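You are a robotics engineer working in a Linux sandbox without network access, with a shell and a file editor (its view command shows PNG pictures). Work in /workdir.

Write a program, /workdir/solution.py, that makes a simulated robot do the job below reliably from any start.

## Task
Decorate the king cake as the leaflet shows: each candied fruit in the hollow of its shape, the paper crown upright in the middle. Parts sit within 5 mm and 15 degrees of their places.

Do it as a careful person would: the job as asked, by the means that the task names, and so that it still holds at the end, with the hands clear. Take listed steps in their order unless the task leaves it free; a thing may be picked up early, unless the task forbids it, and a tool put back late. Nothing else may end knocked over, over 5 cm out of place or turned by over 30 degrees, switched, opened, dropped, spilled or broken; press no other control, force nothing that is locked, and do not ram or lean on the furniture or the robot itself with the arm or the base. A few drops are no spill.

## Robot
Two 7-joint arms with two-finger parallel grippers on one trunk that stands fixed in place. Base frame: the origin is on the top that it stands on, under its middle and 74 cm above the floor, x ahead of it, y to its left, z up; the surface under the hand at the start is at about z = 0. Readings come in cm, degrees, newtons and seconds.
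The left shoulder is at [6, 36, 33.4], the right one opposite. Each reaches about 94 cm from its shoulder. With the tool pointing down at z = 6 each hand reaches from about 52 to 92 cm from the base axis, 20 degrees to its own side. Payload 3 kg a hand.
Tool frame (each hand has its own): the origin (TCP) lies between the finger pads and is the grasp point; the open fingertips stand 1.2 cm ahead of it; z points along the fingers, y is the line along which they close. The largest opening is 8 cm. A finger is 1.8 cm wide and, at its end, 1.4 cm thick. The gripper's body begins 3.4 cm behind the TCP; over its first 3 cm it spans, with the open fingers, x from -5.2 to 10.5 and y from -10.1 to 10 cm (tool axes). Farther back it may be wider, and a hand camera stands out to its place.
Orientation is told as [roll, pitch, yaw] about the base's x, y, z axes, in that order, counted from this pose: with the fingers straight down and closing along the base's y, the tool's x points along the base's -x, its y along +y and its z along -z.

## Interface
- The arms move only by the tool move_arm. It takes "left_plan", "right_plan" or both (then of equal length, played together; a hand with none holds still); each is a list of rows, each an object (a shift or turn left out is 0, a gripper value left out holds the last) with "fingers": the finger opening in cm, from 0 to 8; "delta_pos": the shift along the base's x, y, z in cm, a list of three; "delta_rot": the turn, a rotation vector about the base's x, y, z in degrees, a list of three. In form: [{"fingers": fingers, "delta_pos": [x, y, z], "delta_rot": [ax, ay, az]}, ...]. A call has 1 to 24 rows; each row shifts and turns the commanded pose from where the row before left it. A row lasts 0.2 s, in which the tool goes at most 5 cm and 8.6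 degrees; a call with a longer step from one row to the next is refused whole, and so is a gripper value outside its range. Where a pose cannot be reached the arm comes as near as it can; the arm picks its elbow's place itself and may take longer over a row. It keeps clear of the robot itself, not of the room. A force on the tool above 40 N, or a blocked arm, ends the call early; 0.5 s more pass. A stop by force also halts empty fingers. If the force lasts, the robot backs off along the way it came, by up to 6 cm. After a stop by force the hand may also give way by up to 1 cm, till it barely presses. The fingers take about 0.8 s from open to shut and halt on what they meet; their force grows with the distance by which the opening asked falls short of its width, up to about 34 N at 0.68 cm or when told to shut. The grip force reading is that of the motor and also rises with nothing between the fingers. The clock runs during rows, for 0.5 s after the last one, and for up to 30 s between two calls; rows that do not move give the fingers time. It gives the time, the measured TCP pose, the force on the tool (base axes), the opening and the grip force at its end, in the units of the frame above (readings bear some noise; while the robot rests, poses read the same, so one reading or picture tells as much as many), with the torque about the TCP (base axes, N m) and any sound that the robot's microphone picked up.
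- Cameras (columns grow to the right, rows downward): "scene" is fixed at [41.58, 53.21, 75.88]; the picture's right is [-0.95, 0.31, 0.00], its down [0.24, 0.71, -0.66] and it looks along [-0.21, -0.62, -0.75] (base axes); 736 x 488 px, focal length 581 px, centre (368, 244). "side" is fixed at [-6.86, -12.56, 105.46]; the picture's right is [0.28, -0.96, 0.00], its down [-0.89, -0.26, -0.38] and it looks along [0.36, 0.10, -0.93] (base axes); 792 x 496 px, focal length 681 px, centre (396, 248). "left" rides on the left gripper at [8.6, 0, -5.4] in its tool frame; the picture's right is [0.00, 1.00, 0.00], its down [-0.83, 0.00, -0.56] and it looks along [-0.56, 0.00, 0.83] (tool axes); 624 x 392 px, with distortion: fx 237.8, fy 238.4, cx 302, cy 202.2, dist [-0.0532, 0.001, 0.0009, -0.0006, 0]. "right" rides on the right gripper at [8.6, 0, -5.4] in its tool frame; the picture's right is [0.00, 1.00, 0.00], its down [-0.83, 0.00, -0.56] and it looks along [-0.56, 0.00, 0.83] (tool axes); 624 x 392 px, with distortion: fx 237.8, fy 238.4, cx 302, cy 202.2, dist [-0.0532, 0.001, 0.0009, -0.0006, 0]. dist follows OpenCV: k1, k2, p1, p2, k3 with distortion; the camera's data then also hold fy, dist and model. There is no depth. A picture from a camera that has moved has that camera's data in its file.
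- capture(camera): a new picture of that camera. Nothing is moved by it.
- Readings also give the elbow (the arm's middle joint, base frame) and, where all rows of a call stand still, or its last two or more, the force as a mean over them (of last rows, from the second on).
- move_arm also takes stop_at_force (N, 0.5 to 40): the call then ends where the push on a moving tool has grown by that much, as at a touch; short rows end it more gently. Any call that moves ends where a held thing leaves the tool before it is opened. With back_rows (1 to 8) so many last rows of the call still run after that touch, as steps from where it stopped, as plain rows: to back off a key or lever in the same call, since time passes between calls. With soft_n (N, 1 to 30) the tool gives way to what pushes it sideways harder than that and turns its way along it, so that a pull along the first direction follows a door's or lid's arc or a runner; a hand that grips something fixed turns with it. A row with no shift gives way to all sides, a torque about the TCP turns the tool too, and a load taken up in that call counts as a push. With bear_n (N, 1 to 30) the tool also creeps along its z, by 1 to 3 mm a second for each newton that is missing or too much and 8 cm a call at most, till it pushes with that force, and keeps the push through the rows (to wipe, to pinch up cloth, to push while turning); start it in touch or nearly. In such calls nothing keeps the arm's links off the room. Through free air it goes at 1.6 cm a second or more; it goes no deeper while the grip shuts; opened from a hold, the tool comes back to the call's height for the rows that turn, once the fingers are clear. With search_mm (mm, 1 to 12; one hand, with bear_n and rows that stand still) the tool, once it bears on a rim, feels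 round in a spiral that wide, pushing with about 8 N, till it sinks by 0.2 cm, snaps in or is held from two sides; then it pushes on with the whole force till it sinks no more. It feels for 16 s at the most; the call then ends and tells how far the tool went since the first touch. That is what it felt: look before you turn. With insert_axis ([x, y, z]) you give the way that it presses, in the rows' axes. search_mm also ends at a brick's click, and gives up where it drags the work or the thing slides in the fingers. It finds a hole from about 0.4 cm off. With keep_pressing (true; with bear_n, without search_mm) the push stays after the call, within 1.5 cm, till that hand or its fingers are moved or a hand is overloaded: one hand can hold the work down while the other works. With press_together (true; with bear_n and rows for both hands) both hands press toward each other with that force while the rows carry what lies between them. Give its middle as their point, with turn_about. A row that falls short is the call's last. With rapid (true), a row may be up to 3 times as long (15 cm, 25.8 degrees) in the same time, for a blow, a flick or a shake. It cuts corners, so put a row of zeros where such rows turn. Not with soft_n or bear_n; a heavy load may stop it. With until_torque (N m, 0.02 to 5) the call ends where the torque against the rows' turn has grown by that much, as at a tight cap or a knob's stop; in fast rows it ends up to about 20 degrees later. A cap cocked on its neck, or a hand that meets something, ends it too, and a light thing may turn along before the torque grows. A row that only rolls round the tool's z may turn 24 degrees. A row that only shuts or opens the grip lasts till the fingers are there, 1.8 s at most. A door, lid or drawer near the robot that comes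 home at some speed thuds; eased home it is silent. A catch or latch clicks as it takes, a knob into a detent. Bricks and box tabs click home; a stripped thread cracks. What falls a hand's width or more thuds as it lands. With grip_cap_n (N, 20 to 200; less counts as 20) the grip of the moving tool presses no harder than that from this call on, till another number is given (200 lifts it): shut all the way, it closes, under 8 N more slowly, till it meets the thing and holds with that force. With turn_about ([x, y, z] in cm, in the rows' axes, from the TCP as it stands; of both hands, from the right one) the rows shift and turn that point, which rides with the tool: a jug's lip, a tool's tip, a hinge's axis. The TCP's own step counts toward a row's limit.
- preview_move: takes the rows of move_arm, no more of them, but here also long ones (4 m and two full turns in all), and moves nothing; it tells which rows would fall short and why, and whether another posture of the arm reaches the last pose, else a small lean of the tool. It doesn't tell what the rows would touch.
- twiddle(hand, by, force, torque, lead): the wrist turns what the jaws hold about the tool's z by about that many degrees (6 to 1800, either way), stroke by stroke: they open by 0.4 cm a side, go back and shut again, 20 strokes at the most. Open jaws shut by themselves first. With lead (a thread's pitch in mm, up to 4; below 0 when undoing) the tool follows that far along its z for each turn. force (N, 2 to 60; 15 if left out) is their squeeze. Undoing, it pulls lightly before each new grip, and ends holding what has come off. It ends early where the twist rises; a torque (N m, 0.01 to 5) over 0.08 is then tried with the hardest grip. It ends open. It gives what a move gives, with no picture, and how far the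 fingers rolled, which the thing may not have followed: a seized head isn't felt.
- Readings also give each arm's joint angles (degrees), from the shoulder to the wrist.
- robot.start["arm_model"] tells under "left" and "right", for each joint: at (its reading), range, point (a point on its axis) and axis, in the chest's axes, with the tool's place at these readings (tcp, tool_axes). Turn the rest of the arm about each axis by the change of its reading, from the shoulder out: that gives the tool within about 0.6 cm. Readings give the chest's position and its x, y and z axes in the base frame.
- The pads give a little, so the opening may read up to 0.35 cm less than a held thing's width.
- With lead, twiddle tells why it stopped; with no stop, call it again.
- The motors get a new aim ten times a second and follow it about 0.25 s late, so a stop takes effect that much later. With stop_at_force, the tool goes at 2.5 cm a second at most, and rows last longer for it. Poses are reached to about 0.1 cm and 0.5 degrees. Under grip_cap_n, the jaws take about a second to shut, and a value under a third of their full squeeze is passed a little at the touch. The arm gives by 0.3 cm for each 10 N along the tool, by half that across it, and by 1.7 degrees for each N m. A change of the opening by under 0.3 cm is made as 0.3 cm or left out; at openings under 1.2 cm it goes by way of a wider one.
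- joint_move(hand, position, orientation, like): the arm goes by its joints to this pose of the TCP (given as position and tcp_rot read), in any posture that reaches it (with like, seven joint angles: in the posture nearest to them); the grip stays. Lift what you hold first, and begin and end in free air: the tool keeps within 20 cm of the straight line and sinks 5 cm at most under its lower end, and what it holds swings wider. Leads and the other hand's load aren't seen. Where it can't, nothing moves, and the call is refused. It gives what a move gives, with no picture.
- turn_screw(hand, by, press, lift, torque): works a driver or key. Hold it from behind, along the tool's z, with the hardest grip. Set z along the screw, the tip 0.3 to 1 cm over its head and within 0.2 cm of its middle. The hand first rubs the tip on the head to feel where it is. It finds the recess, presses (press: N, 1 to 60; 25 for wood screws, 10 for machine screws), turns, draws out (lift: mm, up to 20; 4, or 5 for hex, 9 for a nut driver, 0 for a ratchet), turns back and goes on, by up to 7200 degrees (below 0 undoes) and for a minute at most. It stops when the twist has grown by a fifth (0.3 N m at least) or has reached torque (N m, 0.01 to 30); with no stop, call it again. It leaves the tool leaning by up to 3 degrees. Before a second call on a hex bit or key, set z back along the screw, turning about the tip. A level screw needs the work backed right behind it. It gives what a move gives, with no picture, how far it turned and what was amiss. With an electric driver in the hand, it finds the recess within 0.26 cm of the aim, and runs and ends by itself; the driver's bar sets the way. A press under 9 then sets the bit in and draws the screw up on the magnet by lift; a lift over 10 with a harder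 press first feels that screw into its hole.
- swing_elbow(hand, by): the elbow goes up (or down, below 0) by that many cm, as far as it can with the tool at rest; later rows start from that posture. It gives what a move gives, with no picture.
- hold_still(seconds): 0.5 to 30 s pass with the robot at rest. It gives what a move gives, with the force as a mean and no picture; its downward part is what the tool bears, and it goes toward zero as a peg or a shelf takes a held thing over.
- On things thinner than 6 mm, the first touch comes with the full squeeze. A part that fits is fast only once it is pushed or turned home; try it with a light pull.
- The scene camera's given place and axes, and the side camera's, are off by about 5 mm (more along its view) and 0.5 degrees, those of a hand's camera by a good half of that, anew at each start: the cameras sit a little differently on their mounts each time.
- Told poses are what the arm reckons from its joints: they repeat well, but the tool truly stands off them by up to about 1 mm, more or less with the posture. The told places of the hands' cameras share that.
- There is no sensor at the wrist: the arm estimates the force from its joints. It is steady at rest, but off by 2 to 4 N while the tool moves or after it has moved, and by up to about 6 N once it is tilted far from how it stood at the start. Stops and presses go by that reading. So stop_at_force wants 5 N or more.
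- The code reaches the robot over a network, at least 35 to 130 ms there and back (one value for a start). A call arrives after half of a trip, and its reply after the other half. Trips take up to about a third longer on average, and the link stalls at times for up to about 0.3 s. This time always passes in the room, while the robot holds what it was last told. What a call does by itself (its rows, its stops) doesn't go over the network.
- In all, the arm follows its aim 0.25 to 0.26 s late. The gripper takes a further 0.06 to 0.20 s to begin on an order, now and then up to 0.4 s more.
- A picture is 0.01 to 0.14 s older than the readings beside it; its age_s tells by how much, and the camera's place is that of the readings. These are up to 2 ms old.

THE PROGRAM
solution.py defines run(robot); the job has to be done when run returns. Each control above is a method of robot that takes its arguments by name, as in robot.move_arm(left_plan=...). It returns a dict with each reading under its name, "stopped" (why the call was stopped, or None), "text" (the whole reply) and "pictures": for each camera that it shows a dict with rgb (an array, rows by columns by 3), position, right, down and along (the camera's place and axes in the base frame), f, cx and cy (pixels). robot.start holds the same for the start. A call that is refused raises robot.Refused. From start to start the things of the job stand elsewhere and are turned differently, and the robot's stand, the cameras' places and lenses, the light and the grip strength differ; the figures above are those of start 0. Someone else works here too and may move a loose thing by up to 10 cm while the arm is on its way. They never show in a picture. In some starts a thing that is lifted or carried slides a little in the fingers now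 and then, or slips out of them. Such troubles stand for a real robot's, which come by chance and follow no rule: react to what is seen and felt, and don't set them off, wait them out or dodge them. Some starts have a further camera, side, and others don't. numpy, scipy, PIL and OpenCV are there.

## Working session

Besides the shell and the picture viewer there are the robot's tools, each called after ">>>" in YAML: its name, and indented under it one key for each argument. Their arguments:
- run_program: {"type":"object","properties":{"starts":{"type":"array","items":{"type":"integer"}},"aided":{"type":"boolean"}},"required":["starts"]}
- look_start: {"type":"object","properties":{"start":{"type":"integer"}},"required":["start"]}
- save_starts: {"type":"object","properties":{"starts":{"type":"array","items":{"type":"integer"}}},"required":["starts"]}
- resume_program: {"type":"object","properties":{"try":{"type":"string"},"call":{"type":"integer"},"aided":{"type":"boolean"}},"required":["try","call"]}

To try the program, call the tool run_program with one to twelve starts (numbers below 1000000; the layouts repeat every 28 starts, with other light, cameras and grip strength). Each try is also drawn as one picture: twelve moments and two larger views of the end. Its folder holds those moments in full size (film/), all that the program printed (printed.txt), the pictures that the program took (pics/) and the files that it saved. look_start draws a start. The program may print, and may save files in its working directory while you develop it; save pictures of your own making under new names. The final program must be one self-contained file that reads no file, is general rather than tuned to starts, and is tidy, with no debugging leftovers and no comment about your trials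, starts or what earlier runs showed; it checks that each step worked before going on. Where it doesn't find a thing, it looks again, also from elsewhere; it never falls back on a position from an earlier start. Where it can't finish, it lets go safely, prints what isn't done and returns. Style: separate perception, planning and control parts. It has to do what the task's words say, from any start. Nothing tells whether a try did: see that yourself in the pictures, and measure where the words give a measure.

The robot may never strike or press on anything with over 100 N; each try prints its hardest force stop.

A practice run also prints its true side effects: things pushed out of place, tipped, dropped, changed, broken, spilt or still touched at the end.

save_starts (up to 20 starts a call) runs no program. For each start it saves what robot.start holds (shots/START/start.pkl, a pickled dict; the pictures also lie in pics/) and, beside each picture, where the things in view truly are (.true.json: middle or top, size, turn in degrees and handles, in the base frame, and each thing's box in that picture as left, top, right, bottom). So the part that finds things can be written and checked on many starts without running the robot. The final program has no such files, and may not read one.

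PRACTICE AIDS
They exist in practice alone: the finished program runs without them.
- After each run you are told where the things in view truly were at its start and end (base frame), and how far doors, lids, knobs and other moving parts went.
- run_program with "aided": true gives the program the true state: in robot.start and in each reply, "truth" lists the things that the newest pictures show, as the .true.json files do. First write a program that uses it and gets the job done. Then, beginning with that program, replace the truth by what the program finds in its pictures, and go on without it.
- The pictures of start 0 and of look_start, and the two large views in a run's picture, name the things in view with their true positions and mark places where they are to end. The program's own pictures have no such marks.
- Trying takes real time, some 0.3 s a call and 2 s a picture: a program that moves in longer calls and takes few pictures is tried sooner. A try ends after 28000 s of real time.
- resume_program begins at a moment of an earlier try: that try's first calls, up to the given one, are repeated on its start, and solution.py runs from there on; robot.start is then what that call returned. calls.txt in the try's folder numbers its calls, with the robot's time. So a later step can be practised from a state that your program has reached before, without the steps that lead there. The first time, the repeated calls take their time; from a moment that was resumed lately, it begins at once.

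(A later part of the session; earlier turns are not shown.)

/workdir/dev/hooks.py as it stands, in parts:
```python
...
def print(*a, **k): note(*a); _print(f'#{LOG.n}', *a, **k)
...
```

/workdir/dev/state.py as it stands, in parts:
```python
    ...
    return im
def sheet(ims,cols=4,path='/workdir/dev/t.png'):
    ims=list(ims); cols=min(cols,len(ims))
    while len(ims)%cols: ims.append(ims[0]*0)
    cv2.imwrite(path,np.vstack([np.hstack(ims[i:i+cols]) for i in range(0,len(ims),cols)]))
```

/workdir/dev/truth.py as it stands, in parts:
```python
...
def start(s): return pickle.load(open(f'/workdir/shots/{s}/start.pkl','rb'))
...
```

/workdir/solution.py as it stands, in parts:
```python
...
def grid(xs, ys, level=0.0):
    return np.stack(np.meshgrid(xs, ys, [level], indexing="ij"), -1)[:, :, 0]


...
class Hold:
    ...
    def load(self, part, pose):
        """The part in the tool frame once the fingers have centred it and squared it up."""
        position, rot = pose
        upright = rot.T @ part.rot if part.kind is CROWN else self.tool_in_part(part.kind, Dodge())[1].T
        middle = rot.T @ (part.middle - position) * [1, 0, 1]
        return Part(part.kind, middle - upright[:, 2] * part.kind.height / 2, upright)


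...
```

```bash
cd /workdir && ls -t dev | head -60 | tr '\n' ' '; echo; ls runs | cut -c1-3 | uniq -c | awk '{printf "%s:%s ",$2,$1}'; echo; for r in runs/0*; do n=$(wc -l < $r/solution.py); if [ $n -lt 400 ] || grep -q "exec('[a-z]" $r/solution.py; then echo "$r $n $(wc -l < $r/calls.txt) $(head -c 150 $r/printed.txt | tr '\n' ' ')"; fi; done | tail -32; cat > /tmp/gr3.py <<'E'
import pickle,numpy as np,matplotlib; matplotlib.use('Agg'); import matplotlib.pyplot as P
out=pickle.load(open('/tmp/gr.pkl','rb'))
G=[g for g in out if g['grip'] and g['ask']<g['frm'] and g['rows']==1 and g['run']>='020']
f,ax=P.subplots(1,2,figsize=(13,6))
for a,c in ((1.22,'g'),(1.66,'orange'),(1.74,'r'),(2.37,'purple'),(5.32,'y')):
    H=[g for g in G if g['ask']==a]; ax[0].scatter([g['o']-a for g in H],[g['F'] for g in H],c=c,s=9)
    ax[1].scatter([g['F'] for g in H],[g['F2'] for g in H],c=c,s=9)
ax[0].grid(); ax[1].grid(); P.tight_layout(); P.savefig('/workdir/dev/t.png',dpi=90)
E
python3 /tmp/gr3.py
```

```text
probe.py plain.py solution_038.py t.png feas.py gexp4.py tr.py calib.py data.py resume.py dbg5.py dbg4.py f1.txt f2.txt e9.py dbg3.py e8.py gexp3.py gexp2.py figs.py dbg1.py e7.py hooks.py e6.py e5.py scores.py state.py e4.py dbg2.py e3.py e2.py jexp.py e1.py gexp.py gx.py grips.py notes.py build.sh ed.py cases.py body.py refusals.py replay2.py replay.py shape2.pkl shape2.py shape.pkl shape.py z.png showlog.py truth.py lib.py __pycache__ kin.py top.py cam.py tile.py xp.py m2.png m1.png 
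003:1 004:1 005:3 006:1 007:1 008:1 009:2 010:1 011:1 012:1 013:4 014:4 015:1 016:1 017:1 018:1 019:1 020:1 021:6 022:1 023:1 024:1 025:1 026:1 027:1 028:1 029:8 030:1 031:1 032:12 033:1 034:12 035:1 036:1 037:2 038:12 039:3 040:1 
runs/003_start0 16 18 ['Refused', 'start'] left 1.2 [40.02, -7.98, 27.05] [0.0, -0.1, 0.1] F [0.7, 2.5, -2.2] open 8.02 0.0 q [42.9, 5.3, 9.6, 121.6, -1.3, 53.2, 53.3] None
runs/004_start0 28 75 left 1.6 [38.0, 15.03, 24.98] [-0.3, -0.2, 0.1] F [1.7, 0.0, -0.7] open 8.02 0.0 q [32.6, -22.3, 0.7, 155.3, 0.5, 46.7, 32.9] None [] ---- (37.9, 15.2
runs/005_start1 28 24 in right 1.2 [39.83, -49.42, 30.02] [0.1, 0.0, 0.1] F [0.3, 0.0, 0.1] open 7.99 0.0 q [-13.2, -31.0, -8.3, 153.7, -4.9, 57.2, -17.7] None [] right 2.8
runs/005_start12 28 19 pinch right 1.5 [50.54, -36.76, 30.0] [0.2, -0.1, -0.1] F [1.2, 0.5, -0.4] open 8.0 0.1 q [2.8, -15.4, -3.7, 140.5, -0.9, 54.8, -0.2] None [] right 3.
runs/005_start17 28 20 out right 1.4 [49.66, -41.76, 29.95] [0.1, 0.2, 0.2] F [-0.2, -0.4, -2.0] open 8.0 0.1 q [-1.6, -16.2, -5.8, 141.2, -1.8, 55.1, -6.3] None [] right 2.
runs/006_start21 16 50 [45, -5, 30] 0 0 every row is in reach left 1.3 [44.89, -5.02, 30.04] [-0.2, -0.2, 0.1] F [-1.5, -1.3, 2.6] open 8.0 0.1 q [34.2, 4.7, 12.6, 117.7, -1
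runs/007_start0 35 61 right 1.8 [44.9, -35.96, 35.02] [-0.1, 0.0, 0.0] F [-0.7, -1.3, -0.8] open 8.02 0.1 q [-19.7, -30.4, 17.8, 144.6, 9.8, 64.9, -8.3] None [] left 3.4 [3
runs/008_start0 18 132 left 1.2 [37.99, -5.01, 25.05] [-0.1, -0.2, 0.1] F [0.9, 2.1, -2.0] open 8.02 0.0 q [42.3, 1.1, 9.8, 130.2, -0.4, 48.6, 52.5] None [] left 2.6 [33.68,
runs/010_start0 15 307 free 2.73 [2.74, 2.74, 2.74, 2.74] free 2.76 [2.74, 2.74, 2.74, 2.74] free 2.79 [2.85, 2.85, 2.85, 2.85] free 2.82 [2.85, 2.85, 2.85, 2.85] free 2.85 
runs/011_start0 20 408 A1.85 1.94/3.9(1.1) 1.94/2.9(1.0) 1.94/3.1(1.0) 1.94/2.8(1.1) 1.94/3.3(1.2) 1.94/3.5(1.0) 1.94/4.0(1.0) 1.94/3.2(1.0) 1.94/3.2(1.0) 1.94/3.9(1.0) A1.8
runs/012_start0 17 1028 A1.85 [(3, 48), (4, 32)] [] A1.78 [(4, 11), (5, 28), (6, 3), (7, 28), (8, 10)] [] A1.72 [(6, 24), (7, 55), (8, 1)] [] A2.4-1.8 [(2, 1), (3, 37), (4, 3
runs/015_start37 15 687 
runs/016_start37 15 636 
runs/017_start37 15 516 
runs/018_start28 15 481 
runs/022_start59 18 534 
runs/023_start59 18 282 
runs/024_start59 14 333 
runs/025_start59 14 293 
runs/026_start59 15 221 
runs/027_start59 15 158 
runs/028_start59 15 354 
runs/033_start87 19 1112 
runs/040_start213 3 247 {'stopped': None, 'time_s': 373.8, 'left_position': [47.35, 51.04, 36.01], 'left_opening': 3.4, 'left_grip_force': 0.0, 'right_position': [41.08, -24.Traceback (most recent call last):
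  File "/tmp/gr3.py", line 1, in <module>
    import pickle,numpy as np,matplotlib; matplotlib.use('Agg'); import matplotlib.pyplot as P
    ^^^^^^^^^^^^^^^^^^^^^^^^^^^^^^^^^^^^
ModuleNotFoundError: No module named 'matplotlib'
```

```bash
cd /workdir && for r in 012_start0 015_start37 017_start37 018_start28 022_start59 024_start59 025_start59 027_start59 028_start59 033_start87; do echo "=== $r"; cat runs/$r/solution.py | cut -c1-220; echo "--- out"; head -c 700 runs/$r/printed.txt; ls runs/$r | tr '\n' ' '; echo; done
```

```text
=== 012_start0
import collections, pickle
def run(robot):
    h='left'; t=[0]; LOG={}
    def call(rows,**kw):
        r=robot.move_arm(left_plan=rows,**kw); dt=r['time_s']-t[0]; t[0]=r['time_s']
        return (r[h+'_opening'],r[h+'_grip_force'],round(dt,1),bool(r['stopped']))
    def test(name,rows,w0=3.3,n=80,**kw):
        o=[]
        for k in range(n):
            a=call([{'fingers':w0}]); o.append((call(rows,**kw),a))
        LOG[name]=o
        print(name,sorted(collections.Counter(round(x[0][1]) for x in o).items()),[x for x in o if x[0][1]>15 or x[0][2]>3 or x[0][3]])
    for w in (1.85,1.78,1.72): test('A%s'%w,[{'fingers':w}])
    test('A2.4-1.8',[{'fingers':1.8}],w0=2.4)
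    test('E1.83',[{'fingers':1.83}],soft_n=20)
    test('C1.83',[{'fingers':2.35},{'fingers':1.83}])
    call([{'fingers':3.3}]); pickle.dump(LOG,open('log.pkl','wb'))
--- out
A1.85 [(3, 48), (4, 32)] []
A1.78 [(4, 11), (5, 28), (6, 3), (7, 28), (8, 10)] []
A1.72 [(6, 24), (7, 55), (8, 1)] []
A2.4-1.8 [(2, 1), (3, 37), (4, 39), (5, 1), (6, 1), (12, 1)] []
E1.83 [(3, 45), (4, 35)] []
C1.83 [(3, 49), (4, 27), (26, 3), (27, 1)] [((1.67, 25.5, 1.4, True), (3.27, 0.0, 1.0, False)), ((1.71, 25.9, 1.5, True), (3.27, 0.0, 1.0, False)), ((1.71, 26.8, 1.5, True), (3.27, 0.1, 1.0, False)), ((1.71, 25.9, 1.5, True), (3.27, 0.0, 1.0, False))]
calls.txt film film.png log.pkl printed.txt solution.py 
=== 015_start37
import pickle
def run(robot):
    h='right'; t=[robot.start['time_s']]; LOG={}
    def rd(r):
        dt=r['time_s']-t[0]; t[0]=r['time_s']
        return (r[h+'_opening'],r[h+'_grip_force'],round(dt,1),bool(r['stopped']))
    def call(rows,**kw): return rd(robot.move_arm(right_plan=rows,**kw))
    def test(name,rows,w0=3.3,n=16,**kw):
        o=[]
        for k in range(n):
            a=call([{'fingers':w0}]); b=call(rows,**kw); c=rd(robot.hold_still(seconds=0.5)); o.append((a,b,c))
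        LOG[name]=o
    for w in (1.98,1.94,1.90,1.86,1.82,1.78,1.74,1.70,1.62): test('A%s'%w,[{'fingers':w}])
    for w0 in (2.5,2.9,3.7,4.1): test('A1.82 from %s'%w0,[{'fingers':1.82}],w0)
    call([{'fingers':3.3}]); pickle.dump(LOG,open('log.pkl','wb'))
--- out
calls.txt film film.png log.pkl pics printed.txt solution.py 
=== 017_start37
import pickle, random
def run(robot):
    h='right'; t=[robot.start['time_s']]; LOG={}; R=random.Random(1)
    def rd(r):
        dt=r['time_s']-t[0]; t[0]=r['time_s']
        return (r[h+'_opening'],r[h+'_grip_force'],round(dt,1),bool(r['stopped']))
    def call(rows,**kw): return rd(robot.move_arm(right_plan=rows,**kw))
    def test(w,n=24):
        o=[]
        for k in range(n):
            a=call([{'fingers':round(W+R.uniform(.7,1.4),2)}]); b=call([{'fingers':w}]); c=rd(robot.hold_still(seconds=0.5)); o.append((a,b,c))
        LOG['A%.2f'%w]=o
    W=round(robot.start[h+'_opening']-1.3,1)
    for bite in (.28,.31,.34,.37,.40): test(round(W-bite,2))
    call([{'fingers':W+1.3}]); pickle.dump(LOG,open('log.pkl','wb'))
--- out
calls.txt film film.png log.pkl pics printed.txt solution.py 
=== 018_start28
import pickle, random
def run(robot):
    h='right'; t=[robot.start['time_s']]; LOG={}; R=random.Random(1)
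    def rd(r):
        dt=r['time_s']-t[0]; t[0]=r['time_s']
        return (r[h+'_opening'],r[h+'_grip_force'],round(dt,1),bool(r['stopped']))
    def call(rows,**kw): return rd(robot.move_arm(right_plan=rows,**kw))
    def test(w,n=16):
        o=[]
        for k in range(n):
            a=call([{'fingers':round(W+R.uniform(.7,1.4),2)}]); b=call([{'fingers':w}]); c=rd(robot.hold_still(seconds=0.5)); o.append((a,b,c))
        LOG['A%.2f'%w]=o
    W=round(robot.start[h+'_opening']-1.3,1)
    for bite in (.30,.38,.46,.54): test(round(W-bite,2))
    call([{'fingers':W+1.3}]); pickle.dump(LOG,open('log.pkl','wb'))
--- out
calls.txt film film.png log.pkl pics printed.txt solution.py 
=== 022_start59
import pickle, random
def run(robot):
    h='right'; t=[robot.start['time_s']]; LOG={}; R=random.Random(1)
    def rd(r):
        dt=r['time_s']-t[0]; t[0]=r['time_s']
        return (r[h+'_opening'],r[h+'_grip_force'],round(dt,1),bool(r['stopped']))
    def call(rows,**kw): return rd(robot.move_arm(**{h+'_plan':rows},**kw))
    W=round(robot.start[h+'_opening']-1.3,1)
    def test(w,n=30):
        o=LOG['A%.2f'%w]=[]
        for k in range(n):
            a=call([{'fingers':round(W+R.uniform(.7,1.4),2)}]); b=call([{'fingers':w}]); c=rd(robot.hold_still(seconds=0.5)); o.append((a,b,c))
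            if c[1]>17: return False
        return True
    for bite in BITES:
        if not test(round(W-bite,2)): break
    call([{'fingers':W+1.3}]); pickle.dump(LOG,open('log.pkl','wb'))
BITES=(.42,.48,.36,.32)
--- out
calls.txt film film.png log.pkl printed.txt solution.py 
=== 024_start59
import pickle, random
def run(robot):
    h='right'; t=[robot.start['time_s']]; R=random.Random(1)
    def rd(r):
        dt=r['time_s']-t[0]; t[0]=r['time_s']
        return (r[h+'_opening'],r[h+'_grip_force'],round(dt,1),bool(r['stopped']))
    def call(rows,**kw): return rd(robot.move_arm(**{h+'_plan':rows},**kw))
    W=round(robot.start[h+'_opening']-1.3,1); f=open('out.txt','w')
    for w in (2.66,2.60,2.54,2.48):
        for k in range(8):
            a=call([{'fingers':round(W+R.uniform(.7,2.0),2),'delta_pos':[0,0,0]}]); 
            b=call([{'fingers':w,'delta_pos':[0,0,.02 if k%2 else -.02]}]); o=[b]+[rd(robot.hold_still(seconds=0.5)) for _ in range(3)]
            print(w,a[0],' '.join('%.2f/%.0f(%.1f)%s'%(x[0],x[1],x[2],'S'*x[3]) for x in o),file=f,flush=True)
            if max(x[1] for x in o)>17: return
--- out
calls.txt film film.png out.txt printed.txt solution.py 
=== 025_start59
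import pickle, random
def run(robot):
    h='right'; t=[robot.start['time_s']]; R=random.Random(1)
    def rd(r):
        dt=r['time_s']-t[0]; t[0]=r['time_s']
        return (r[h+'_opening'],r[h+'_grip_force'],round(dt,1),bool(r['stopped']))
    def call(rows,**kw): return rd(robot.move_arm(**{h+'_plan':rows},**kw))
    W=round(robot.start[h+'_opening']-1.3,1); f=open('out.txt','w')
    for w,n in ((2.42,40),):
        for k in range(n):
            a=call([{'fingers':round(W+R.uniform(.7,2.0),2),'delta_pos':[0,0,0]}]); 
            b=call([{'fingers':w,'delta_pos':[0,0,.02 if k%2 else -.02]}]); o=[b]+[rd(robot.hold_still(seconds=0.5)) for _ in range(2)]
            print(w,a[0],' '.join('%.2f/%.0f%s'%(x[0],x[1],'S'*x[3]) for x in o),file=f,flush=True,end=' | ' if k%4<3 else '\n')
            if max(x[1] for x in o)>17 or b[3]: return
--- out
calls.txt film film.png out.txt printed.txt solution.py 
=== 027_start59
import pickle, random
def run(robot):
    h=min(('left','right'),key=lambda h:robot.start[h+'_position'][2]); t=[robot.start['time_s']]; R=random.Random(1)
    def rd(r):
        dt=r['time_s']-t[0]; t[0]=r['time_s']
        return (r[h+'_opening'],r[h+'_grip_force'],round(dt,1),bool(r['stopped']))
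    def call(rows,**kw): return rd(robot.move_arm(**{h+'_plan':rows},**kw))
    W=round(robot.start[h+'_opening']-1.3,1); f=open('out.txt','w')
    for w,n,hold in TESTS:
        for k in range(n):
            a=call([{'fingers':round(W+R.uniform(.7,1.6),2),'delta_pos':[0,0,0]}]); 
            b=call([{'fingers':w,'delta_pos':[0,0,.02 if k%2 else -.02]}]); o=[b]+[rd(robot.hold_still(seconds=s)) for s in hold]
            print(w,' '.join('%.2f/%.0f%s'%(x[0],x[1],'S'*x[3]) for x in o),file=f,flush=True,end=' | ' if k%5<4 and k<n-1 else '\n')
            if max(x[1] for x in o)>19 or b[3]: return
TESTS=[(1.70,15,(.5,)),(1.64,15,(.5,)),(1.58,10,(.5,))]
--- out
calls.txt film film.png out.txt printed.txt solution.py 
=== 028_start59
import pickle, random
def run(robot):
    h=min(('left','right'),key=lambda h:robot.start[h+'_position'][2]); t=[robot.start['time_s']]; R=random.Random(1)
    def rd(r):
        dt=r['time_s']-t[0]; t[0]=r['time_s']
        return (r[h+'_opening'],r[h+'_grip_force'],round(dt,1),bool(r['stopped']))
    def call(rows,**kw): return rd(robot.move_arm(**{h+'_plan':rows},**kw))
    W=round(robot.start[h+'_opening']-1.3,1); f=open('out.txt','w')
    for w,n,hold in TESTS:
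        for k in range(n):
            a=call([{'fingers':round(W+R.uniform(.7,1.6),2),'delta_pos':[0,0,0]}]); 
            b=call([{'fingers':w,'delta_pos':[0,0,.02 if k%2 else -.02]}]); o=[b]+[rd(robot.hold_still(seconds=s)) for s in hold]
            print(w,' '.join('%.2f/%.0f%s'%(x[0],x[1],'S'*x[3]) for x in o),file=f,flush=True,end=' | ' if k%5<4 and k<n-1 else '\n')
            if max(x[1] for x in o)>19 or b[3]: return
TESTS=[(1.80,15,(.5,)),(1.74,15,(.5,)),(1.68,10,(.5,))]
--- out
calls.txt film film.png out.txt printed.txt solution.py 
=== 033_start87
import random, collections
def run(robot):
    h=min(('left','right'),key=lambda h:robot.start[h+'_position'][2]); t=[robot.start['time_s']]; R=random.Random(1)
    def rd(r):
        dt=r['time_s']-t[0]; t[0]=r['time_s']
        return (r[h+'_opening'],r[h+'_grip_force'],round(dt,1),bool(r['stopped']))
    def call(rows,**kw): return rd(robot.move_arm(**{h+'_plan':rows},**kw))
    W=round(robot.start[h+'_opening']-1.3,1); f=open('out.txt','w')
    for name,n,rows,kw in TESTS:
        o=[]
        for k in range(n):
            call([{'fingers':round(W+R.uniform(.9,1.5),2)}])
            o.append((call(rows,**kw),rd(robot.hold_still(seconds=0.5))))
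        bad=[x for x in o if max(x[0][1],x[1][1])>LIM or x[0][3] or x[1][3]]
        print(name,'latched',len(bad),'of',n,sorted(collections.Counter((x[1][0],round(x[1][1])) for x in o if x not in bad).items()),bad[:5],file=f,flush=True)
    call([{'fingers':W+1.3}])
LIM=16
F=lambda w:[{'fingers':w}]
TESTS=[('A5.32',40,F(5.32),{}),('A5.2',40,F(5.2),{}),('A5.1',40,F(5.1),{}),('A5.0',30,F(5.0),{}),('soft',40,F(5.32),dict(soft_n=20)),('stop',40,F(5.32),dict(stop_at_force=30)),('A5.4',30,F(5.4),{})]
--- out
calls.txt film film.png out.txt pics printed.txt solution.py 
```

```bash
cd /workdir && for r in 024_start59 025_start59 026_start59 027_start59 028_start59 033_start87; do echo "=== $r"; cut -c1-330 runs/$r/out.txt | head -14; done; python3 - <<'E'
import pickle,collections
for r in ('012_start0','015_start37','016_start37','017_start37','018_start28','022_start59','023_start59'):
    L=pickle.load(open(f'/workdir/runs/{r}/log.pkl','rb')); print('==',r)
    for k,o in L.items():
        b=[x[0] if r[:3]=='012' else x[1] for x in o]
        F=sorted(x[1] for x in b); print('  ',k,len(b),'o',sorted(x[0] for x in b)[len(b)//2],'F med',F[len(F)//2],'odd',[(x[0],x[1],x[2],int(x[3])) for x in b if x[1]>F[len(F)//2]+5 or x[3]][:5], 'slow',sum(x[2]>1.45 for x in b))
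E
```

```text
=== 024_start59
2.66 3.71 2.31/3(1.1)S 2.64/0(1.0) 2.64/0(1.1) 2.64/0(1.1)
2.66 4.62 2.64/0(1.0) 2.64/0(1.0) 2.64/0(1.1) 2.64/0(1.0)
2.66 4.52 2.64/0(1.1) 2.64/0(1.1) 2.64/0(1.0) 2.64/0(1.1)
2.66 3.83 2.64/0(1.0) 2.64/0(1.1) 2.64/0(1.0) 2.64/0(1.1)
2.66 4.13 2.64/0(1.0) 2.64/0(1.0) 2.64/0(1.1) 2.64/0(1.0)
2.66 4.13 2.64/0(1.0) 2.64/0(1.0) 2.64/0(1.1) 2.64/0(1.0)
2.66 4.33 2.64/0(1.0) 2.64/0(1.1) 2.64/0(1.0) 2.64/0(1.1)
2.66 4.52 2.64/0(1.2) 2.64/0(1.0) 2.64/0(1.1) 2.64/0(1.0)
2.6 3.64 2.64/0(0.9) 2.64/0(1.1) 2.64/0(1.0) 2.64/0(1.1)
2.6 3.54 2.64/0(0.9) 2.64/0(1.1) 2.64/0(1.0) 2.64/0(1.1)
2.6 4.62 2.64/0(1.0) 2.64/0(1.0) 2.64/0(1.1) 2.64/0(1.1)
2.6 4.03 2.64/0(1.0) 2.64/0(1.0) 2.64/0(1.1) 2.64/0(1.0)
2.6 4.52 2.64/0(0.9) 2.64/0(1.1) 2.64/0(1.1) 2.64/0(1.0)
2.6 3.54 2.64/0(1.0) 2.64/0(1.0) 2.64/0(1.1) 2.64/0(1.0)
=== 025_start59
2.42 3.71 2.57/9 2.57/9 2.57/9 | 2.42 4.56 2.53/10 2.53/10 2.53/10 | 2.42 4.52 2.57/9 2.57/9 2.57/8 | 2.42 3.86 2.57/8 2.55/8 2.55/8
2.42 4.15 2.52/10 2.52/10 2.52/10 | 2.42 4.11 2.52/10 2.52/10 2.52/10 | 2.42 4.32 2.53/10 2.52/10 2.52/10 | 2.42 4.52 2.53/8 2.53/8 2.53/8
2.42 3.64 2.53/8 2.53/8 2.53/8 | 2.42 3.54 2.53/8 2.53/9 2.53/8 | 2.42 4.62 2.53/8 2.53/9 2.53/8 | 2.42 4.03 2.53/8 2.53/8 2.53/8
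2.42 4.52 2.52/10 2.53/9 2.53/8 | 2.42 3.54 2.53/8 2.53/8 2.53/8 | 2.42 4.05 2.53/8 2.53/8 2.53/9 | 2.42 4.44 2.52/10 2.52/10 2.52/10
2.42 3.83 2.52/10 2.52/10 2.52/9 | 2.42 4.73 2.53/9 2.53/9 2.53/8 | 2.42 4.62 2.53/8 2.53/8 2.53/9 | 2.42 3.54 2.53/8 2.53/8 2.53/8
2.42 3.54 2.52/10 2.52/10 2.52/9 | 2.42 4.22 2.53/9 2.53/9 2.53/9 | 2.42 4.73 2.48/14 2.53/9 2.53/9 | 2.42 4.03 2.55/7 2.55/7 2.55/6
2.42 3.76 2.52/10 2.53/8 2.53/8 | 2.42 4.03 2.55/7 2.55/7 2.55/7 | 2.42 3.55 2.52/8 2.52/9 2.52/8 | 2.42 3.83 2.52/8 2.52/8 2.52/8
2.42 4.11 2.52/8 2.52/9 2.52/9 | 2.42 4.11 2.48/15 2.19/27 2.40/0 | 
=== 026_start59
2.31 2.43/8 2.43/8 2.43/8 | 2.31 2.45/8 2.43/8 2.43/9 | 2.31 2.43/8 2.43/9 2.43/9 | 2.31 2.41/10 2.41/9 2.41/9 | 2.31 2.43/8 2.43/8 2.43/9
2.31 2.40/14 2.43/8 2.43/8 | 2.31 2.41/9 2.41/9 2.41/10 | 2.31 2.43/8 2.43/9 2.43/9 | 2.31 2.43/8 2.43/8 2.43/8 | 2.31 2.43/8 2.43/8 2.43/8
2.31 2.41/10 2.41/10 2.41/10 | 2.31 2.43/8 2.43/8 2.43/9
=== 027_start59
1.7 1.84/11 1.84/11 | 1.7 1.84/12 1.84/11 | 1.7 1.85/10 1.85/8 | 1.7 1.85/12 1.84/12 | 1.7 1.85/9 1.85/8
1.7 1.84/12 1.84/12 | 1.7 1.85/9 1.85/9 | 1.7 1.85/10 1.85/10 | 1.7 1.85/9 1.85/9 | 1.7 1.85/9 1.85/9
1.7 1.85/10 1.85/10 | 1.7 1.85/11 1.85/11 | 1.7 1.85/10 1.85/10 | 1.7 1.85/10 1.85/10 | 1.7 1.85/11 1.85/10
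1.64 1.84/12 1.84/12 | 1.64 1.84/14 1.84/14 | 1.64 1.84/12 1.84/11 | 1.64 1.80/14 1.80/15 | 1.64 1.80/14 1.80/14
1.64 1.84/12 1.84/12 | 1.64 1.84/12 1.84/12 | 1.64 1.80/15 1.80/15 | 1.64 1.84/12 1.84/12 | 1.64 1.84/12 1.84/12
1.64 1.84/12 1.84/12 | 1.64 1.82/15 1.82/15 | 1.64 1.82/15 1.82/14 | 1.64 1.82/15 1.82/15 | 1.64 1.84/12 1.84/12
1.58 1.80/19 1.80/19 | 1.58 1.80/15 1.82/15 | 1.58 1.80/16 1.80/15 | 1.58 1.80/15 1.80/15 | 1.58 1.80/18 1.80/17
1.58 1.80/19 1.80/18 | 1.58 1.80/18 1.80/19 | 1.58 1.80/18 1.80/18 | 1.58 1.80/18 1.80/18 | 1.58 1.80/18 1.80/18
=== 028_start59
1.8 1.96/9 1.96/8 | 1.8 1.94/10 1.94/10 | 1.8 1.94/9 1.94/9 | 1.8 1.94/10 1.94/10 | 1.8 1.94/9 1.94/8
1.8 1.94/8 1.96/9 | 1.8 1.96/8 1.96/8 | 1.8 1.94/9 1.94/8 | 1.8 1.94/8 1.94/8 | 1.8 1.94/9 1.94/8
1.8 1.94/9 1.94/9 | 1.8 1.94/8 1.94/8 | 1.8 1.94/9 1.94/9 | 1.8 1.94/8 1.94/8 | 1.8 1.94/8 1.94/8
1.74 1.89/11 1.89/11 | 1.74 1.87/13 1.89/11 | 1.74 1.89/11 1.89/12 | 1.74 1.89/13 1.89/11 | 1.74 1.90/10 1.90/10
1.74 1.90/9 1.90/9 | 1.74 1.90/10 1.90/9 | 1.74 1.90/9 1.90/8 | 1.74 1.90/9 1.90/9 | 1.74 1.90/9 1.90/9
1.74 1.89/11 1.87/10 | 1.74 1.90/9 1.90/8 | 1.74 1.89/10 1.89/9 | 1.74 1.89/10 1.89/10 | 1.74 1.87/11 1.87/10
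1.68 1.85/12 1.85/12 | 1.68 1.84/12 1.84/12 | 1.68 1.84/12 1.84/12 | 1.68 1.84/12 1.84/11 | 1.68 1.84/12 1.84/11
1.68 1.85/11 1.85/11 | 1.68 1.84/12 1.85/11 | 1.68 1.84/12 1.84/12 | 1.68 1.84/11 1.84/12 | 1.68 1.84/9 1.84/10
=== 033_start87
A5.32 latched 3 of 40 [((5.19, 3), 1), ((5.19, 4), 3), ((5.22, 5), 2), ((5.34, 3), 1), ((5.37, 3), 1), ((5.37, 4), 10), ((5.4, 4), 18), ((5.4, 5), 1)] [((5.34, 2.5, 1.4, True), (5.37, 3.6, 1.1, False)), ((5.22, 5.4, 1.1, True), (5.19, 4.0, 1.1, False)), ((5.19, 3.8, 1.1, True), (5.19, 4.3, 1.0, False))]
A5.2 latched 8 of 40 [((5.19, 0), 25), ((5.22, 2), 1), ((5.22, 3), 6)] [((5.16, 4.3, 1.2, True), (5.16, 3.7, 1.1, False)), ((5.16, 3.5, 1.1, True), (5.16, 3.4, 1.1, False)), ((5.16, 3.7, 1.4, True), (5.16, 3.7, 1.1, False)), ((5.16, 3.9, 1.2, True), (5.16, 4.2, 1.1, False)), ((5.16, 4.3, 1.2, True), (5.16, 3.8, 1.1, False))]
A5.1 latched 0 of 40 [((5.13, 0), 40)] []
A5.0 latched 1 of 30 [((4.86, 3), 1), ((4.86, 4), 2), ((4.98, 1), 1), ((4.98, 2), 1), ((5.01, 1), 2), ((5.04, 0), 22)] [((4.98, 1.5, 1.1, True), (4.98, 1.1, 1.1, False))]
soft latched 0 of 40 [((5.34, 0), 40)] []
stop latched 0 of 40 [((5.34, 0), 40)] []
A5.4 latched 0 of 30 [((5.46, 0), 30)] []
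== 012_start0
   A1.85 80 o 1.94 F med 3.3 odd [] slow 0
   A1.78 80 o 1.94 F med 6.4 odd [] slow 1
   A1.72 80 o 1.9 F med 6.8 odd [] slow 0
   A2.4-1.8 80 o 1.9 F med 3.5 odd [(1.86, 11.9, 1.0, 0)] slow 1
   E1.83 80 o 1.9 F med 3.4 odd [] slow 0
   C1.83 80 o 1.9 F med 3.4 odd [(1.67, 25.5, 1.4, 1), (1.71, 25.9, 1.5, 1), (1.71, 26.8, 1.5, 1), (1.71, 25.9, 1.5, 1)] slow 4
== 015_start37
   A1.98 16 o 1.91 F med 5.1 odd [(1.76, 22.7, 1.0, 0), (1.76, 22.0, 1.2, 0), (1.76, 22.7, 1.0, 0), (1.76, 22.6, 1.2, 0), (1.78, 23.0, 1.0, 0)] slow 0
   A1.94 16 o 1.91 F med 5.7 odd [(1.76, 26.8, 1.2, 0), (1.76, 25.6, 1.1, 0), (1.76, 26.1, 1.2, 0), (1.76, 26.0, 1.3, 0)] slow 0
   A1.9 16 o 1.74 F med 26.8 odd [(1.74, 26.8, 1.3, 1), (1.74, 26.9, 1.3, 1), (1.74, 26.7, 1.3, 1), (1.74, 26.8, 1.1, 1), (1.74, 27.3, 1.3, 1)] slow 0
   A1.86 16 o 1.93 F med 3.1 odd [] slow 0
   A1.82 16 o 1.89 F med 3.1 odd [(1.87, 11.0, 1.0, 0), (1.85, 11.4, 1.0, 0)] slow 0
   A1.78 16 o 1.68 F med 26.1 odd [(1.68, 30.4, 1.5, 1), (1.68, 25.7, 1.2, 1), (1.68, 30.3, 1.3, 1), (1.68, 26.1, 1.5, 1), (1.68, 25.7, 1.2, 1)] slow 2
   A1.74 16 o 1.83 F med 6.9 odd [] slow 0
   A1.7 16 o 1.83 F med 6.5 odd [] slow 11
   A1.62 16 o 1.78 F med 9.6 odd [] slow 8
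   A1.82 from 2.5 16 o 1.87 F med 2.9 odd [(1.7, 23.8, 1.2, 1), (1.68, 24.1, 1.1, 1)] slow 0
   A1.82 from 2.9 16 o 1.87 F med 3.0 odd [] slow 0
   A1.82 from 3.7 16 o 1.87 F med 3.1 odd [(1.7, 23.7, 1.3, 1), (1.7, 24.6, 1.4, 1)] slow 0
   A1.82 from 4.1 16 o 1.87 F med 3.0 odd [(1.7, 23.7, 1.2, 1), (1.7, 23.8, 1.6, 1)] slow 1
== 016_start37
   A1.82 24 o 1.95 F med 7.2 odd [] slow 20
   A1.79 24 o 1.93 F med 7.6 odd [] slow 15
   A1.76 24 o 1.89 F med 9.0 odd [] slow 16
   A1.73 24 o 1.87 F med 9.2 odd [] slow 16
   A1.70 24 o 1.85 F med 10.0 odd [] slow 12
== 017_start37
   A2.52 24 o 2.62 F med 6.9 odd [] slow 14
   A2.49 24 o 2.62 F med 6.9 odd [] slow 22
   A2.46 24 o 2.62 F med 8.9 odd [] slow 20
   A2.43 24 o 2.58 F med 8.9 odd [] slow 14
   A2.40 24 o 2.56 F med 9.6 odd [] slow 17
== 018_start28
   A5.30 16 o 5.34 F med 3.7 odd [(5.28, 4.7, 1.2, 1), (5.28, 4.7, 1.2, 1), (5.25, 5.7, 1.2, 1), (5.31, 0.0, 1.2, 1)] slow 0
   A5.22 16 o 5.25 F med 3.2 odd [(5.22, 0.1, 1.3, 1)] slow 0
   A5.14 16 o 5.16 F med 2.1 odd [(5.16, 0.1, 1.7, 1)] slow 1
   A5.06 16 o 5.08 F med 4.4 odd [(4.99, 5.0, 1.2, 1), (4.61, 22.4, 1.4, 1)] slow 0
== 022_start59
   A2.38 30 o 2.48 F med 8.5 odd [] slow 23
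   A2.32 30 o 2.45 F med 9.1 odd [(2.4, 14.4, 1.0, 0)] slow 24
   A2.44 30 o 2.4 F med 0.1 odd [(2.06, 21.2, 1.2, 1)] slow 0
   A2.48 30 o 2.48 F med 0.1 odd [] slow 0
== 023_start59
   A2.36 12 o 2.48 F med 8.6 odd [] slow 11
   A2.28 12 o 2.41 F med 9.3 odd [(2.35, 14.8, 1.0, 0)] slow 11
   A2.20 12 o 2.36 F med 10.3 odd [] slow 10
```

```bash
cd /workdir && grep -l grip_cap runs/*/solution.py dev/*.py | tr '\n' ' '; echo; for r in 004_start0 010_start0 011_start0; do echo "=== $r"; cut -c1-240 runs/$r/solution.py; echo "--- out"; cut -c1-420 runs/$r/printed.txt | tail -n 22; done
```

```text
runs/004_start0/solution.py runs/011_start0/solution.py 
=== 004_start0
import sys; sys.path.insert(0,'/workdir/dev')
from xp import *
def near(x,p):
    t=[t for t in x.last['truth'] if 'candied' in t['name'] or 'crown' in t['name']]
    t=min(t,key=lambda t:np.linalg.norm(np.array(t['centre'][:2])-p[:2])); return (t['name'],t['centre'],t['yaw'],t['tilt'],t['foot_top_z'], {k:v for k,v in t.items() if k not in('name','centre','yaw','tilt','foot_top_z','size')})
def run(robot):
    x=X(robot); C=np.array([33.7,-8]); h='left'
    jobs=[((37.9,15.2),-4,2.0,60,0),((32.5,14.2),21,1.4,0,1),((26.4,13.0),0,2.8,30,2),((36.5,21.8),0,2.2,-30,3)]
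    x.go(h,[38,15,25])
    for p,yaw,w,a,mode in jobs:
        print('----',p,mode)
        x.go(h,[*p,9],ori(yaw),fingers=w+1.4); x.cap(h,'hover')
        x.go(h,[*p,2.0],step=2); x.cap(h,'down')
        if mode==0:
            for o in (2.6,2.3,2.0,1.7): x.grip(h,o,2)
        elif mode==1: x.grip(h,0,1,grip_cap_n=20); x.grip(h,0,3)
        elif mode==2: x.grip(h,0,1,grip_cap_n=200); x.grip(h,0,3)
        else:
            for o in (2.5,2.15): x.grip(h,o,2)
        x.cap(h,'grip'); print(near(x,np.array(p)))
        x.go(h,[*p,11],step=2.5); x.cap(h,'lift'); print(near(x,np.array(p)))
        t=C+8.4*np.array([np.cos(np.radians(a)),np.sin(np.radians(a))])
        x.go(h,[*t,11],ori(a)); x.cap(h,'over'); print(t,near(x,t))
        x.go(h,[*t,7.3],step=1.5); x.cap(h,'low'); print(near(x,t))
        x.go(h,[*t,7.0],step=1.5); print(near(x,t))
        x.grip(h,w+0.8,2); x.cap(h,'open');print(near(x,t))
        x.go(h,[*t,12],step=2); x.cap(h,'done'); print(near(x,t))
    x.save()
--- out
left 47.2 [40.93, -3.71, 7.04] [-0.2, 0.0, 29.9] F [2.0, 1.1, -0.5] open 3.61 0.0 q [40.6, 24.0, 7.4, 131.1, -7.0, 25.1, 83.5] None []
('candied fig', [41.0, -3.7, 6.2], 25.0, 0, [4.8, 7.6], {})
left 48.5 [40.97, -3.77, 12.04] [-0.2, 0.0, 29.9] F [1.2, 0.9, -3.4] open 3.61 0.1 q [39.6, 17.2, 8.8, 131.7, -5.0, 31.2, 82.1] None []
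('candied fig', [41.0, -3.7, 6.2], 25.0, 0, [4.8, 7.6], {})
---- (36.5, 21.8) 3
left 50.6 [36.49, 21.81, 8.95] [0.2, -0.1, -0.1] F [1.5, -1.8, -2.4] open 3.61 0.1 q [20.8, -0.7, 4.1, 167.2, -0.8, 13.4, 25.6] None []
left 52.1 [36.47, 21.77, 1.93] [0.3, 0.0, 0.0] F [0.9, 1.4, 0.4] open 3.61 0.0 q [24.5, 17.2, -1.2, 163.6, -7.8, -0.7, 31.0] None []
left 53.7 [36.47, 21.77, 1.95] [0.3, -0.1, 0.0] F [0.9, 1.3, 0.3] open 2.51 0.0 q [24.5, 17.1, -1.3, 163.6, -7.7, -0.7, 31.0] None []
left 54.7 [36.47, 21.77, 1.95] [0.3, -0.1, 0.0] F [1.0, 1.2, 0.4] open 2.2 0.1 q [24.5, 17.1, -1.3, 163.6, -7.7, -0.7, 31.0] None []
('candied cherry', [36.5, 21.8, 1.4], 31.0, 0, [0.4, 2.3], {})
left 56.2 [36.53, 21.82, 11.08] [0.2, -0.1, 0.0] F [1.5, -0.7, -4.5] open 2.2 0.4 q [19.5, -5.8, 5.9, 167.6, 1.1, 18.2, 24.3] None []
('candied cherry', [36.5, 21.8, 10.5], 31.0, 0, [9.5, 11.4], {})
left 58.7 [41.04, -12.24, 10.92] [0.1, 0.1, -30.3] F [0.6, 1.7, -1.9] open 2.2 0.3 q [37.2, 28.1, 16.9, 116.9, -13.2, 36.9, 32.6] None []
[ 40.97461339 -12.2       ] ('candied cherry', [41.0, -12.2, 10.3], 1.0, 0, [9.4, 11.3], {})
left 60.0 [41.01, -12.2, 7.34] [0.0, 0.0, -30.2] F [0.0, 3.0, -0.2] open 2.2 0.3 q [38.4, 32.3, 15.3, 116.5, -15.0, 33.1, 33.8] None []
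('candied cherry', [41.0, -12.2, 6.7], 1.0, 0, [5.8, 7.7], {})
left 60.9 [40.99, -12.17, 6.95] [0.0, 0.0, -30.2] F [-0.1, 1.6, -0.2] open 2.2 0.2 q [38.5, 32.7, 15.2, 116.4, -15.2, 32.7, 34.0] None []
('candied cherry', [41.0, -12.2, 6.3], 1.0, 0, [5.4, 7.3], {})
left 62.2 [40.99, -12.17, 6.95] [0.0, 0.0, -30.2] F [0.0, 1.6, -0.1] open 3.0 0.1 q [38.5, 32.7, 15.2, 116.4, -15.2, 32.7, 34.0] None []
('candied cherry', [41.0, -12.2, 5.8], 1.0, 0, [4.8, 6.7], {})
left 63.5 [40.98, -12.19, 12.02] [0.0, 0.0, -30.2] F [0.3, 1.8, -3.6] open 3.0 0.2 q [36.9, 26.6, 17.3, 117.3, -12.5, 37.7, 32.2] None []
('candied cherry', [41.0, -12.2, 5.8], 1.0, 0, [4.8, 6.7], {})
=== 010_start0
def run(robot):
    h='left'; t=[0]
    def f(w,n=1):
        r=robot.move_arm(left_plan=[{'fingers':w}]*n); dt=r['time_s']-t[0]; t[0]=r['time_s']
        return r[h+'_opening'],r[h+'_grip_force'],round(dt,1),'S' if r['stopped'] else ''
    for w in (2.73,2.76,2.79,2.82,2.85,2.88):
        o=[]
        for k in range(4): f(3.5); o.append(f(w)[0])
        print('free',w,o)
    for w0 in (3.3,2.4):
      for w in (2.04,2.0,1.98,1.96,1.94,1.92,1.9,1.85):
        o=[]
        for k in range(6):
            f(w0); a=f(w); o.append('%.2f/%.1f%s%s'%(a[0],a[1],'' if a[2]<1.5 else '(%.1f)'%a[2],a[3]))
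        print(w0,w,' '.join(o))
--- out
free 2.73 [2.74, 2.74, 2.74, 2.74]
free 2.76 [2.74, 2.74, 2.74, 2.74]
free 2.79 [2.85, 2.85, 2.85, 2.85]
free 2.82 [2.85, 2.85, 2.85, 2.85]
free 2.85 [2.85, 2.85, 2.85, 2.85]
free 2.88 [2.85, 2.85, 2.85, 2.85]
3.3 2.04 2.05/0.2 2.05/0.1 2.05/0.0 2.05/0.0 2.05/0.0 2.05/0.2
3.3 2.0 2.05/0.0 2.05/0.1 2.05/0.0 2.05/0.1 2.05/0.1 2.05/0.0
3.3 1.98 1.98/1.9 2.01/0.8 1.90/6.1 2.01/0.6(5.6) 1.90/5.9 1.79/25.9
3.3 1.96 2.01/0.8 1.90/6.4 1.90/6.1 1.90/5.9 1.90/5.8 1.90/5.9
3.3 1.94 1.98/2.2 1.90/6.6 1.98/2.2 1.90/6.6 1.98/2.1 1.75/28.8(1.5)
3.3 1.92 1.86/6.1 1.94/2.4 1.86/6.7 1.94/2.5 1.86/5.6 1.94/2.5
3.3 1.9 1.94/2.9 1.71/28.8 1.86/6.9 1.94/2.3 1.86/6.5 1.94/2.2
3.3 1.85 1.94/3.3 1.94/3.2 1.94/3.6 1.94/3.3 1.94/3.2 1.94/3.3
2.4 2.04 2.01/0.0 2.01/0.0 2.01/0.1 2.01/0.0 2.01/0.2 2.01/0.0
2.4 2.0 2.01/0.1 2.01/0.1 2.01/0.0 2.01/0.1 2.01/0.1 2.01/0.0
2.4 1.98 2.01/0.0 2.01/0.1 2.01/0.1 2.01/0.1 2.01/0.2 2.01/0.1
2.4 1.96 1.98/2.0 1.98/0.9 1.98/0.0(5.6) 2.01/0.3(5.6) 2.01/0.5(5.6) 2.01/0.5(5.6)
2.4 1.94 1.94/2.1 1.98/0.6(5.6) 1.86/6.0 1.71/26.0 1.98/1.1 1.98/1.4(5.6)
2.4 1.92 1.94/2.1 1.86/6.0 1.86/6.1 1.86/6.1 1.86/6.3 1.86/6.9
2.4 1.9 1.94/1.6 1.86/6.2 1.94/2.3 1.86/6.7 1.94/1.9 1.86/6.3
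2.4 1.85 1.71/27.0(1.6)S 1.94/3.7 1.94/3.1 1.94/3.6 1.94/3.3 1.94/3.0
=== 011_start0
def run(robot):
    h='left'; t=[0]
    def call(rows,**kw):
        r=robot.move_arm(left_plan=rows,**kw); dt=r['time_s']-t[0]; t[0]=r['time_s']
        return '%.2f/%.1f(%.1f)%s'%(r[h+'_opening'],r[h+'_grip_force'],dt,'S' if r['stopped'] else '')
    def test(name,rows,w0=3.3,n=10,**kw):
        o=[]
        for k in range(n):
            call([{'fingers':w0}]); o.append(call(rows,**kw))
        print(name,' '.join(o))
    up=lambda w,s:{'fingers':w,'delta_pos':[0,0,s]}
    for w in (1.85,1.8,1.7,1.6): test('A%s'%w,[{'fingers':w}])
    for w in (1.93,1.83):
        test('B%s'%w,[up(w,.02),up(w,-.02)],w0=2.6)
        test('B6%s'%w,[up(w,.02),up(w,-.02)]*3,w0=2.6)
        test('C%s'%w,[{'fingers':2.35},{'fingers':w}])
        test('G%s'%w,[up(2.63-(2.63-w)*(k+1)/14,.02*(-1)**k) for k in range(14)],w0=2.63)
        test('E%s'%w,[{'fingers':w}],soft_n=20)
    for w in (1.93,1.83,1.6): test('D%s'%w,[{'fingers':w}],grip_cap_n=20)
    call([{'fingers':3.3}])
--- out
A1.85 1.94/3.9(1.1) 1.94/2.9(1.0) 1.94/3.1(1.0) 1.94/2.8(1.1) 1.94/3.3(1.2) 1.94/3.5(1.0) 1.94/4.0(1.0) 1.94/3.2(1.0) 1.94/3.2(1.0) 1.94/3.9(1.0)
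A1.8 1.94/5.3(1.0) 1.90/5.2(1.6) 1.94/4.3(1.2) 1.90/7.4(1.0) 1.94/4.4(1.0) 1.90/7.2(1.0) 1.94/4.5(1.0) 1.90/7.1(1.0) 1.94/4.6(1.2) 1.86/12.5(1.0)
A1.7 1.86/7.6(1.0) 1.90/6.9(1.2) 1.90/6.7(1.1) 1.90/6.9(1.0) 1.90/6.3(1.6) 1.90/6.3(1.1) 1.90/6.6(1.2) 1.90/6.8(1.0) 1.90/6.9(1.0) 1.90/6.9(1.0)
A1.6 1.82/12.8(1.4) 1.82/12.3(1.0) 1.82/12.0(1.2) 1.82/11.9(1.0) 1.82/11.5(1.2) 1.82/11.7(1.0) 1.82/12.6(1.4) 1.82/12.4(1.0) 1.82/11.5(1.2) 1.82/12.4(1.1)
B1.93 1.98/2.4(1.2) 1.98/3.0(1.4) 1.71/29.7(1.6) 1.98/1.3(1.2) 1.86/6.1(1.4) 1.86/6.4(1.4) 1.86/5.7(1.2) 1.86/6.4(1.4) 1.86/6.2(1.5) 1.86/6.0(1.4)
B61.93 1.86/5.6(2.2) 1.86/6.2(2.4) 1.86/6.1(2.0) 1.86/6.5(2.2) 1.86/6.1(2.0) 1.86/6.7(2.2) 1.86/5.8(1.8) 1.86/5.4(2.2) 1.86/6.0(2.2) 1.86/6.4(2.3)
C1.93 1.86/5.9(1.4) 1.86/6.3(1.2) 1.86/5.7(1.3) 1.94/2.7(1.2) 1.86/6.4(1.4) 1.86/5.7(1.2) 1.86/6.2(1.2) 1.86/6.5(1.4) 1.86/6.5(1.6) 1.86/5.8(1.2)
G1.93 2.09/0.0(3.4) 2.09/0.0(3.5) 2.09/0.1(3.5) 2.09/0.0(3.4) 2.09/0.0(3.4) 2.09/0.0(3.5) 2.09/0.1(3.4) 2.09/0.1(3.8) 2.09/0.1(3.5) 2.09/0.1(3.4)
E1.93 1.86/6.3(1.0) 1.86/6.0(1.2) 1.86/6.0(1.2) 1.86/5.8(1.3) 1.86/6.6(1.2) 1.86/6.1(1.2) 1.94/2.1(1.0) 1.86/6.1(1.0) 1.86/6.1(1.2) 1.86/5.9(1.0)
B1.83 1.67/31.7(1.3)S 1.67/26.1(1.3)S 1.86/3.5(1.2) 1.86/3.8(1.2) 1.86/4.0(1.2) 1.86/3.8(1.2) 1.86/3.5(1.3) 1.86/3.9(1.2) 1.86/2.8(1.2) 1.86/3.5(1.3)
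B61.83 1.86/3.4(2.0) 1.86/3.8(2.0) 1.86/3.4(2.0) 1.86/3.0(2.1) 1.86/3.4(2.0) 1.86/3.6(2.0) 1.86/3.6(2.1) 1.67/25.3(1.2)S 1.86/3.2(2.0) 1.86/3.3(2.0)
C1.83 1.86/3.5(1.2) 1.86/3.8(1.4) 1.86/3.5(1.2) 1.86/3.3(1.2) 1.86/3.1(1.4) 1.86/4.5(1.2) 1.86/3.5(1.2) 1.86/3.8(1.6) 1.86/3.4(1.3) 1.86/3.3(1.2)
G1.83 1.98/0.0(3.4) 1.98/0.0(3.4) 1.98/0.0(3.5) 1.98/0.1(3.4) 1.98/0.0(3.4) 1.98/0.1(3.5) 1.98/0.1(3.5) 1.98/0.1(3.4) 1.98/0.0(3.4) 1.98/0.0(3.5)
E1.83 1.86/3.4(1.3) 1.86/3.4(1.0) 1.86/3.2(1.0) 1.86/3.3(1.0) 1.86/3.4(1.0) 1.86/3.3(1.0) 1.86/3.5(1.2) 1.86/3.6(1.1) 1.86/3.3(1.0) 1.86/3.5(1.4)
D1.93 2.09/0.0(1.3) 1.94/1.8(1.8) 1.90/2.5(1.8) 1.90/2.8(1.8) 1.94/0.7(1.1) 2.13/0.0(1.2) 1.90/2.2(1.7) 2.17/0.0(1.0) 2.09/0.1(1.2) 2.09/0.2(1.2)
D1.83 1.86/3.2(1.8) 1.67/26.3(1.5)S 1.90/3.1(1.8) 1.86/3.7(1.2) 2.09/0.1(1.2) 1.86/3.5(1.8) 1.86/3.3(1.5) 2.09/0.0(1.2) 1.90/3.0(1.2) 1.90/3.3(1.9)
D1.6 1.82/9.1(1.4) 1.82/9.7(1.4) 1.79/8.7(1.4) 1.79/10.5(1.4) 1.82/9.5(1.5) 1.79/10.9(1.6) 1.82/9.5(1.4) 1.79/10.2(1.4) 1.79/10.5(1.6) 1.82/9.6(1.4)
```

```bash
cd /workdir && cat > solution.py <<'E'
import random, collections
def run(robot):
    h=min(('left','right'),key=lambda h:robot.start[h+'_position'][2]); t=[robot.start['time_s']]; R=random.Random(1)
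    print(h,robot.start[h+'_position'],robot.start[h+'_opening'])
    c=robot.capture(camera=h); print([k for k in c if h in k or '_' not in k]); p=robot.preview_move(**{h+'_plan':[{'fingers':3}]}); print(list(p))
    def rd(r):
        dt=r['time_s']-t[0]; t[0]=r['time_s']
        return '%.2f/%.0f(%.1f)%s'%(r[h+'_opening'],r[h+'_grip_force'],dt,'S'*bool(r['stopped']))
    def call(rows,**kw): return rd(robot.move_arm(**{h+'_plan':rows},**kw))
    f=open('out.txt','w')
    for w in (2.0,1.95,1.9,1.85,1.8,1.74):
        for k in range(4):
            call([{'fingers':4.6}])
            o=[call([{'fingers':w,'delta_pos':[0,0,.02 if k%2 else -.02]}])]
            for _ in range(6):
                if h+'_opening' in c: o.append(rd(robot.capture(camera=h)))
            o+=[rd(robot.hold_still(seconds=.5)) for _ in range(2)]
            print(w,*o,file=f,flush=True)
    call([{'fingers':3.4}])
E
```

```text
(no output)
```

>>> resume_program:
  try: "038_start213"
  call: 263

```text
start 213: the program ran to its end; ended at 517 s after 99 calls; force stops 0; side effects: rei cherry2 broken; picture: runs/041_start213/film.png
truly, at the start (base frame, cm): candied orange middle [16.8, 24.7, 1.2], turned 22.0 degrees; candied cherry middle [29.6, -30.6, 1.4], turned -14.0 degrees; candied pumpkin strip middle [23.1, 18.7, 1.1], turned 13.0 degrees; candied fig middle [41.1, -24.2, 1.8], turned -24.0 degrees; candied orange middle [35.3, -30.7, 1.2], turned 21.0 degrees; candied cherry middle [27.9, 25.7, 1.4], turned 24.0 degrees; candied pumpkin strip middle [29.4, -23.9, 1.1], turned 24.0 degrees; candied fig middle [16.8, 18.3, 1.8], turned -11.0 degrees; candied orange middle [28.6, 19.0, 1.2], turned -11.0 degrees; candied cherry middle [22.4, 25.0, 1.4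], turned 3.0 degrees; candied pumpkin strip middle [41.2, -30.6, 1.1], turned -22.0 degrees; candied fig middle [35.4, -23.9, 1.8], turned 17.0 degrees; paper crown middle [49.6, -41.7, 2.0], turned -176.0 degrees; leaflet middle [62.0, 1.4, 13.3], turned -88.0 degrees; fruit dish middle [35.2, -27.3, 0.6], turned -89.0 degrees; king cake middle [33.7, -3.0, 2.8], turned -90.0 degrees
truly, at the end (base frame, cm): candied orange middle [37.8, -10.1, 5.6], turned 128.0 degrees; candied cherry middle [29.6, -30.6, 1.4], turned -14.0 degrees; candied pumpkin strip middle [29.6, 4.1, 5.6], turned -60.0 degrees; candied orange middle [37.9, 4.1, 5.6], turned 62.0 degrees; candied cherry middle [27.9, 25.7, 1.4], turned 21.0 degrees; candied pumpkin strip middle [29.6, -10.0, 5.6], turned 60.0 degrees; candied fig middle [40.8, 1.0, 6.2], turned -26.0 degrees; candied orange middle [25.6, -3.0, 5.6], turned 1.0 degrees; candied cherry middle [22.4, 25.0, 1.4], turned 3.0 degrees; candied pumpkin strip middle [41.8, -3.1, 5.6], turned 0.0 degrees; candied fig middle [33.8, -11.2, 6.2], turned -28.0 degrees; paper crown middle [49.6, -41.7, 2.0], turned -176.0 degrees; fruit dish middle [22.6, 21.9, 0.6], turned -86.0 degrees; brown cap middle [25.2, 51.0, 0.8], turned 90.0 degrees; cinnamon shaker middle [34.7, 50.5, 4.1], turned -90.0 degrees; king cake middle [33.7, -3.0, 2.8], turned -90.0 degrees
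right [27.88, 25.72, 2.23] 3.44
['stopped', 'text', 'taken', 'pictures']
['stopped', 'text', 'every row is in reach', 'pictures']
```

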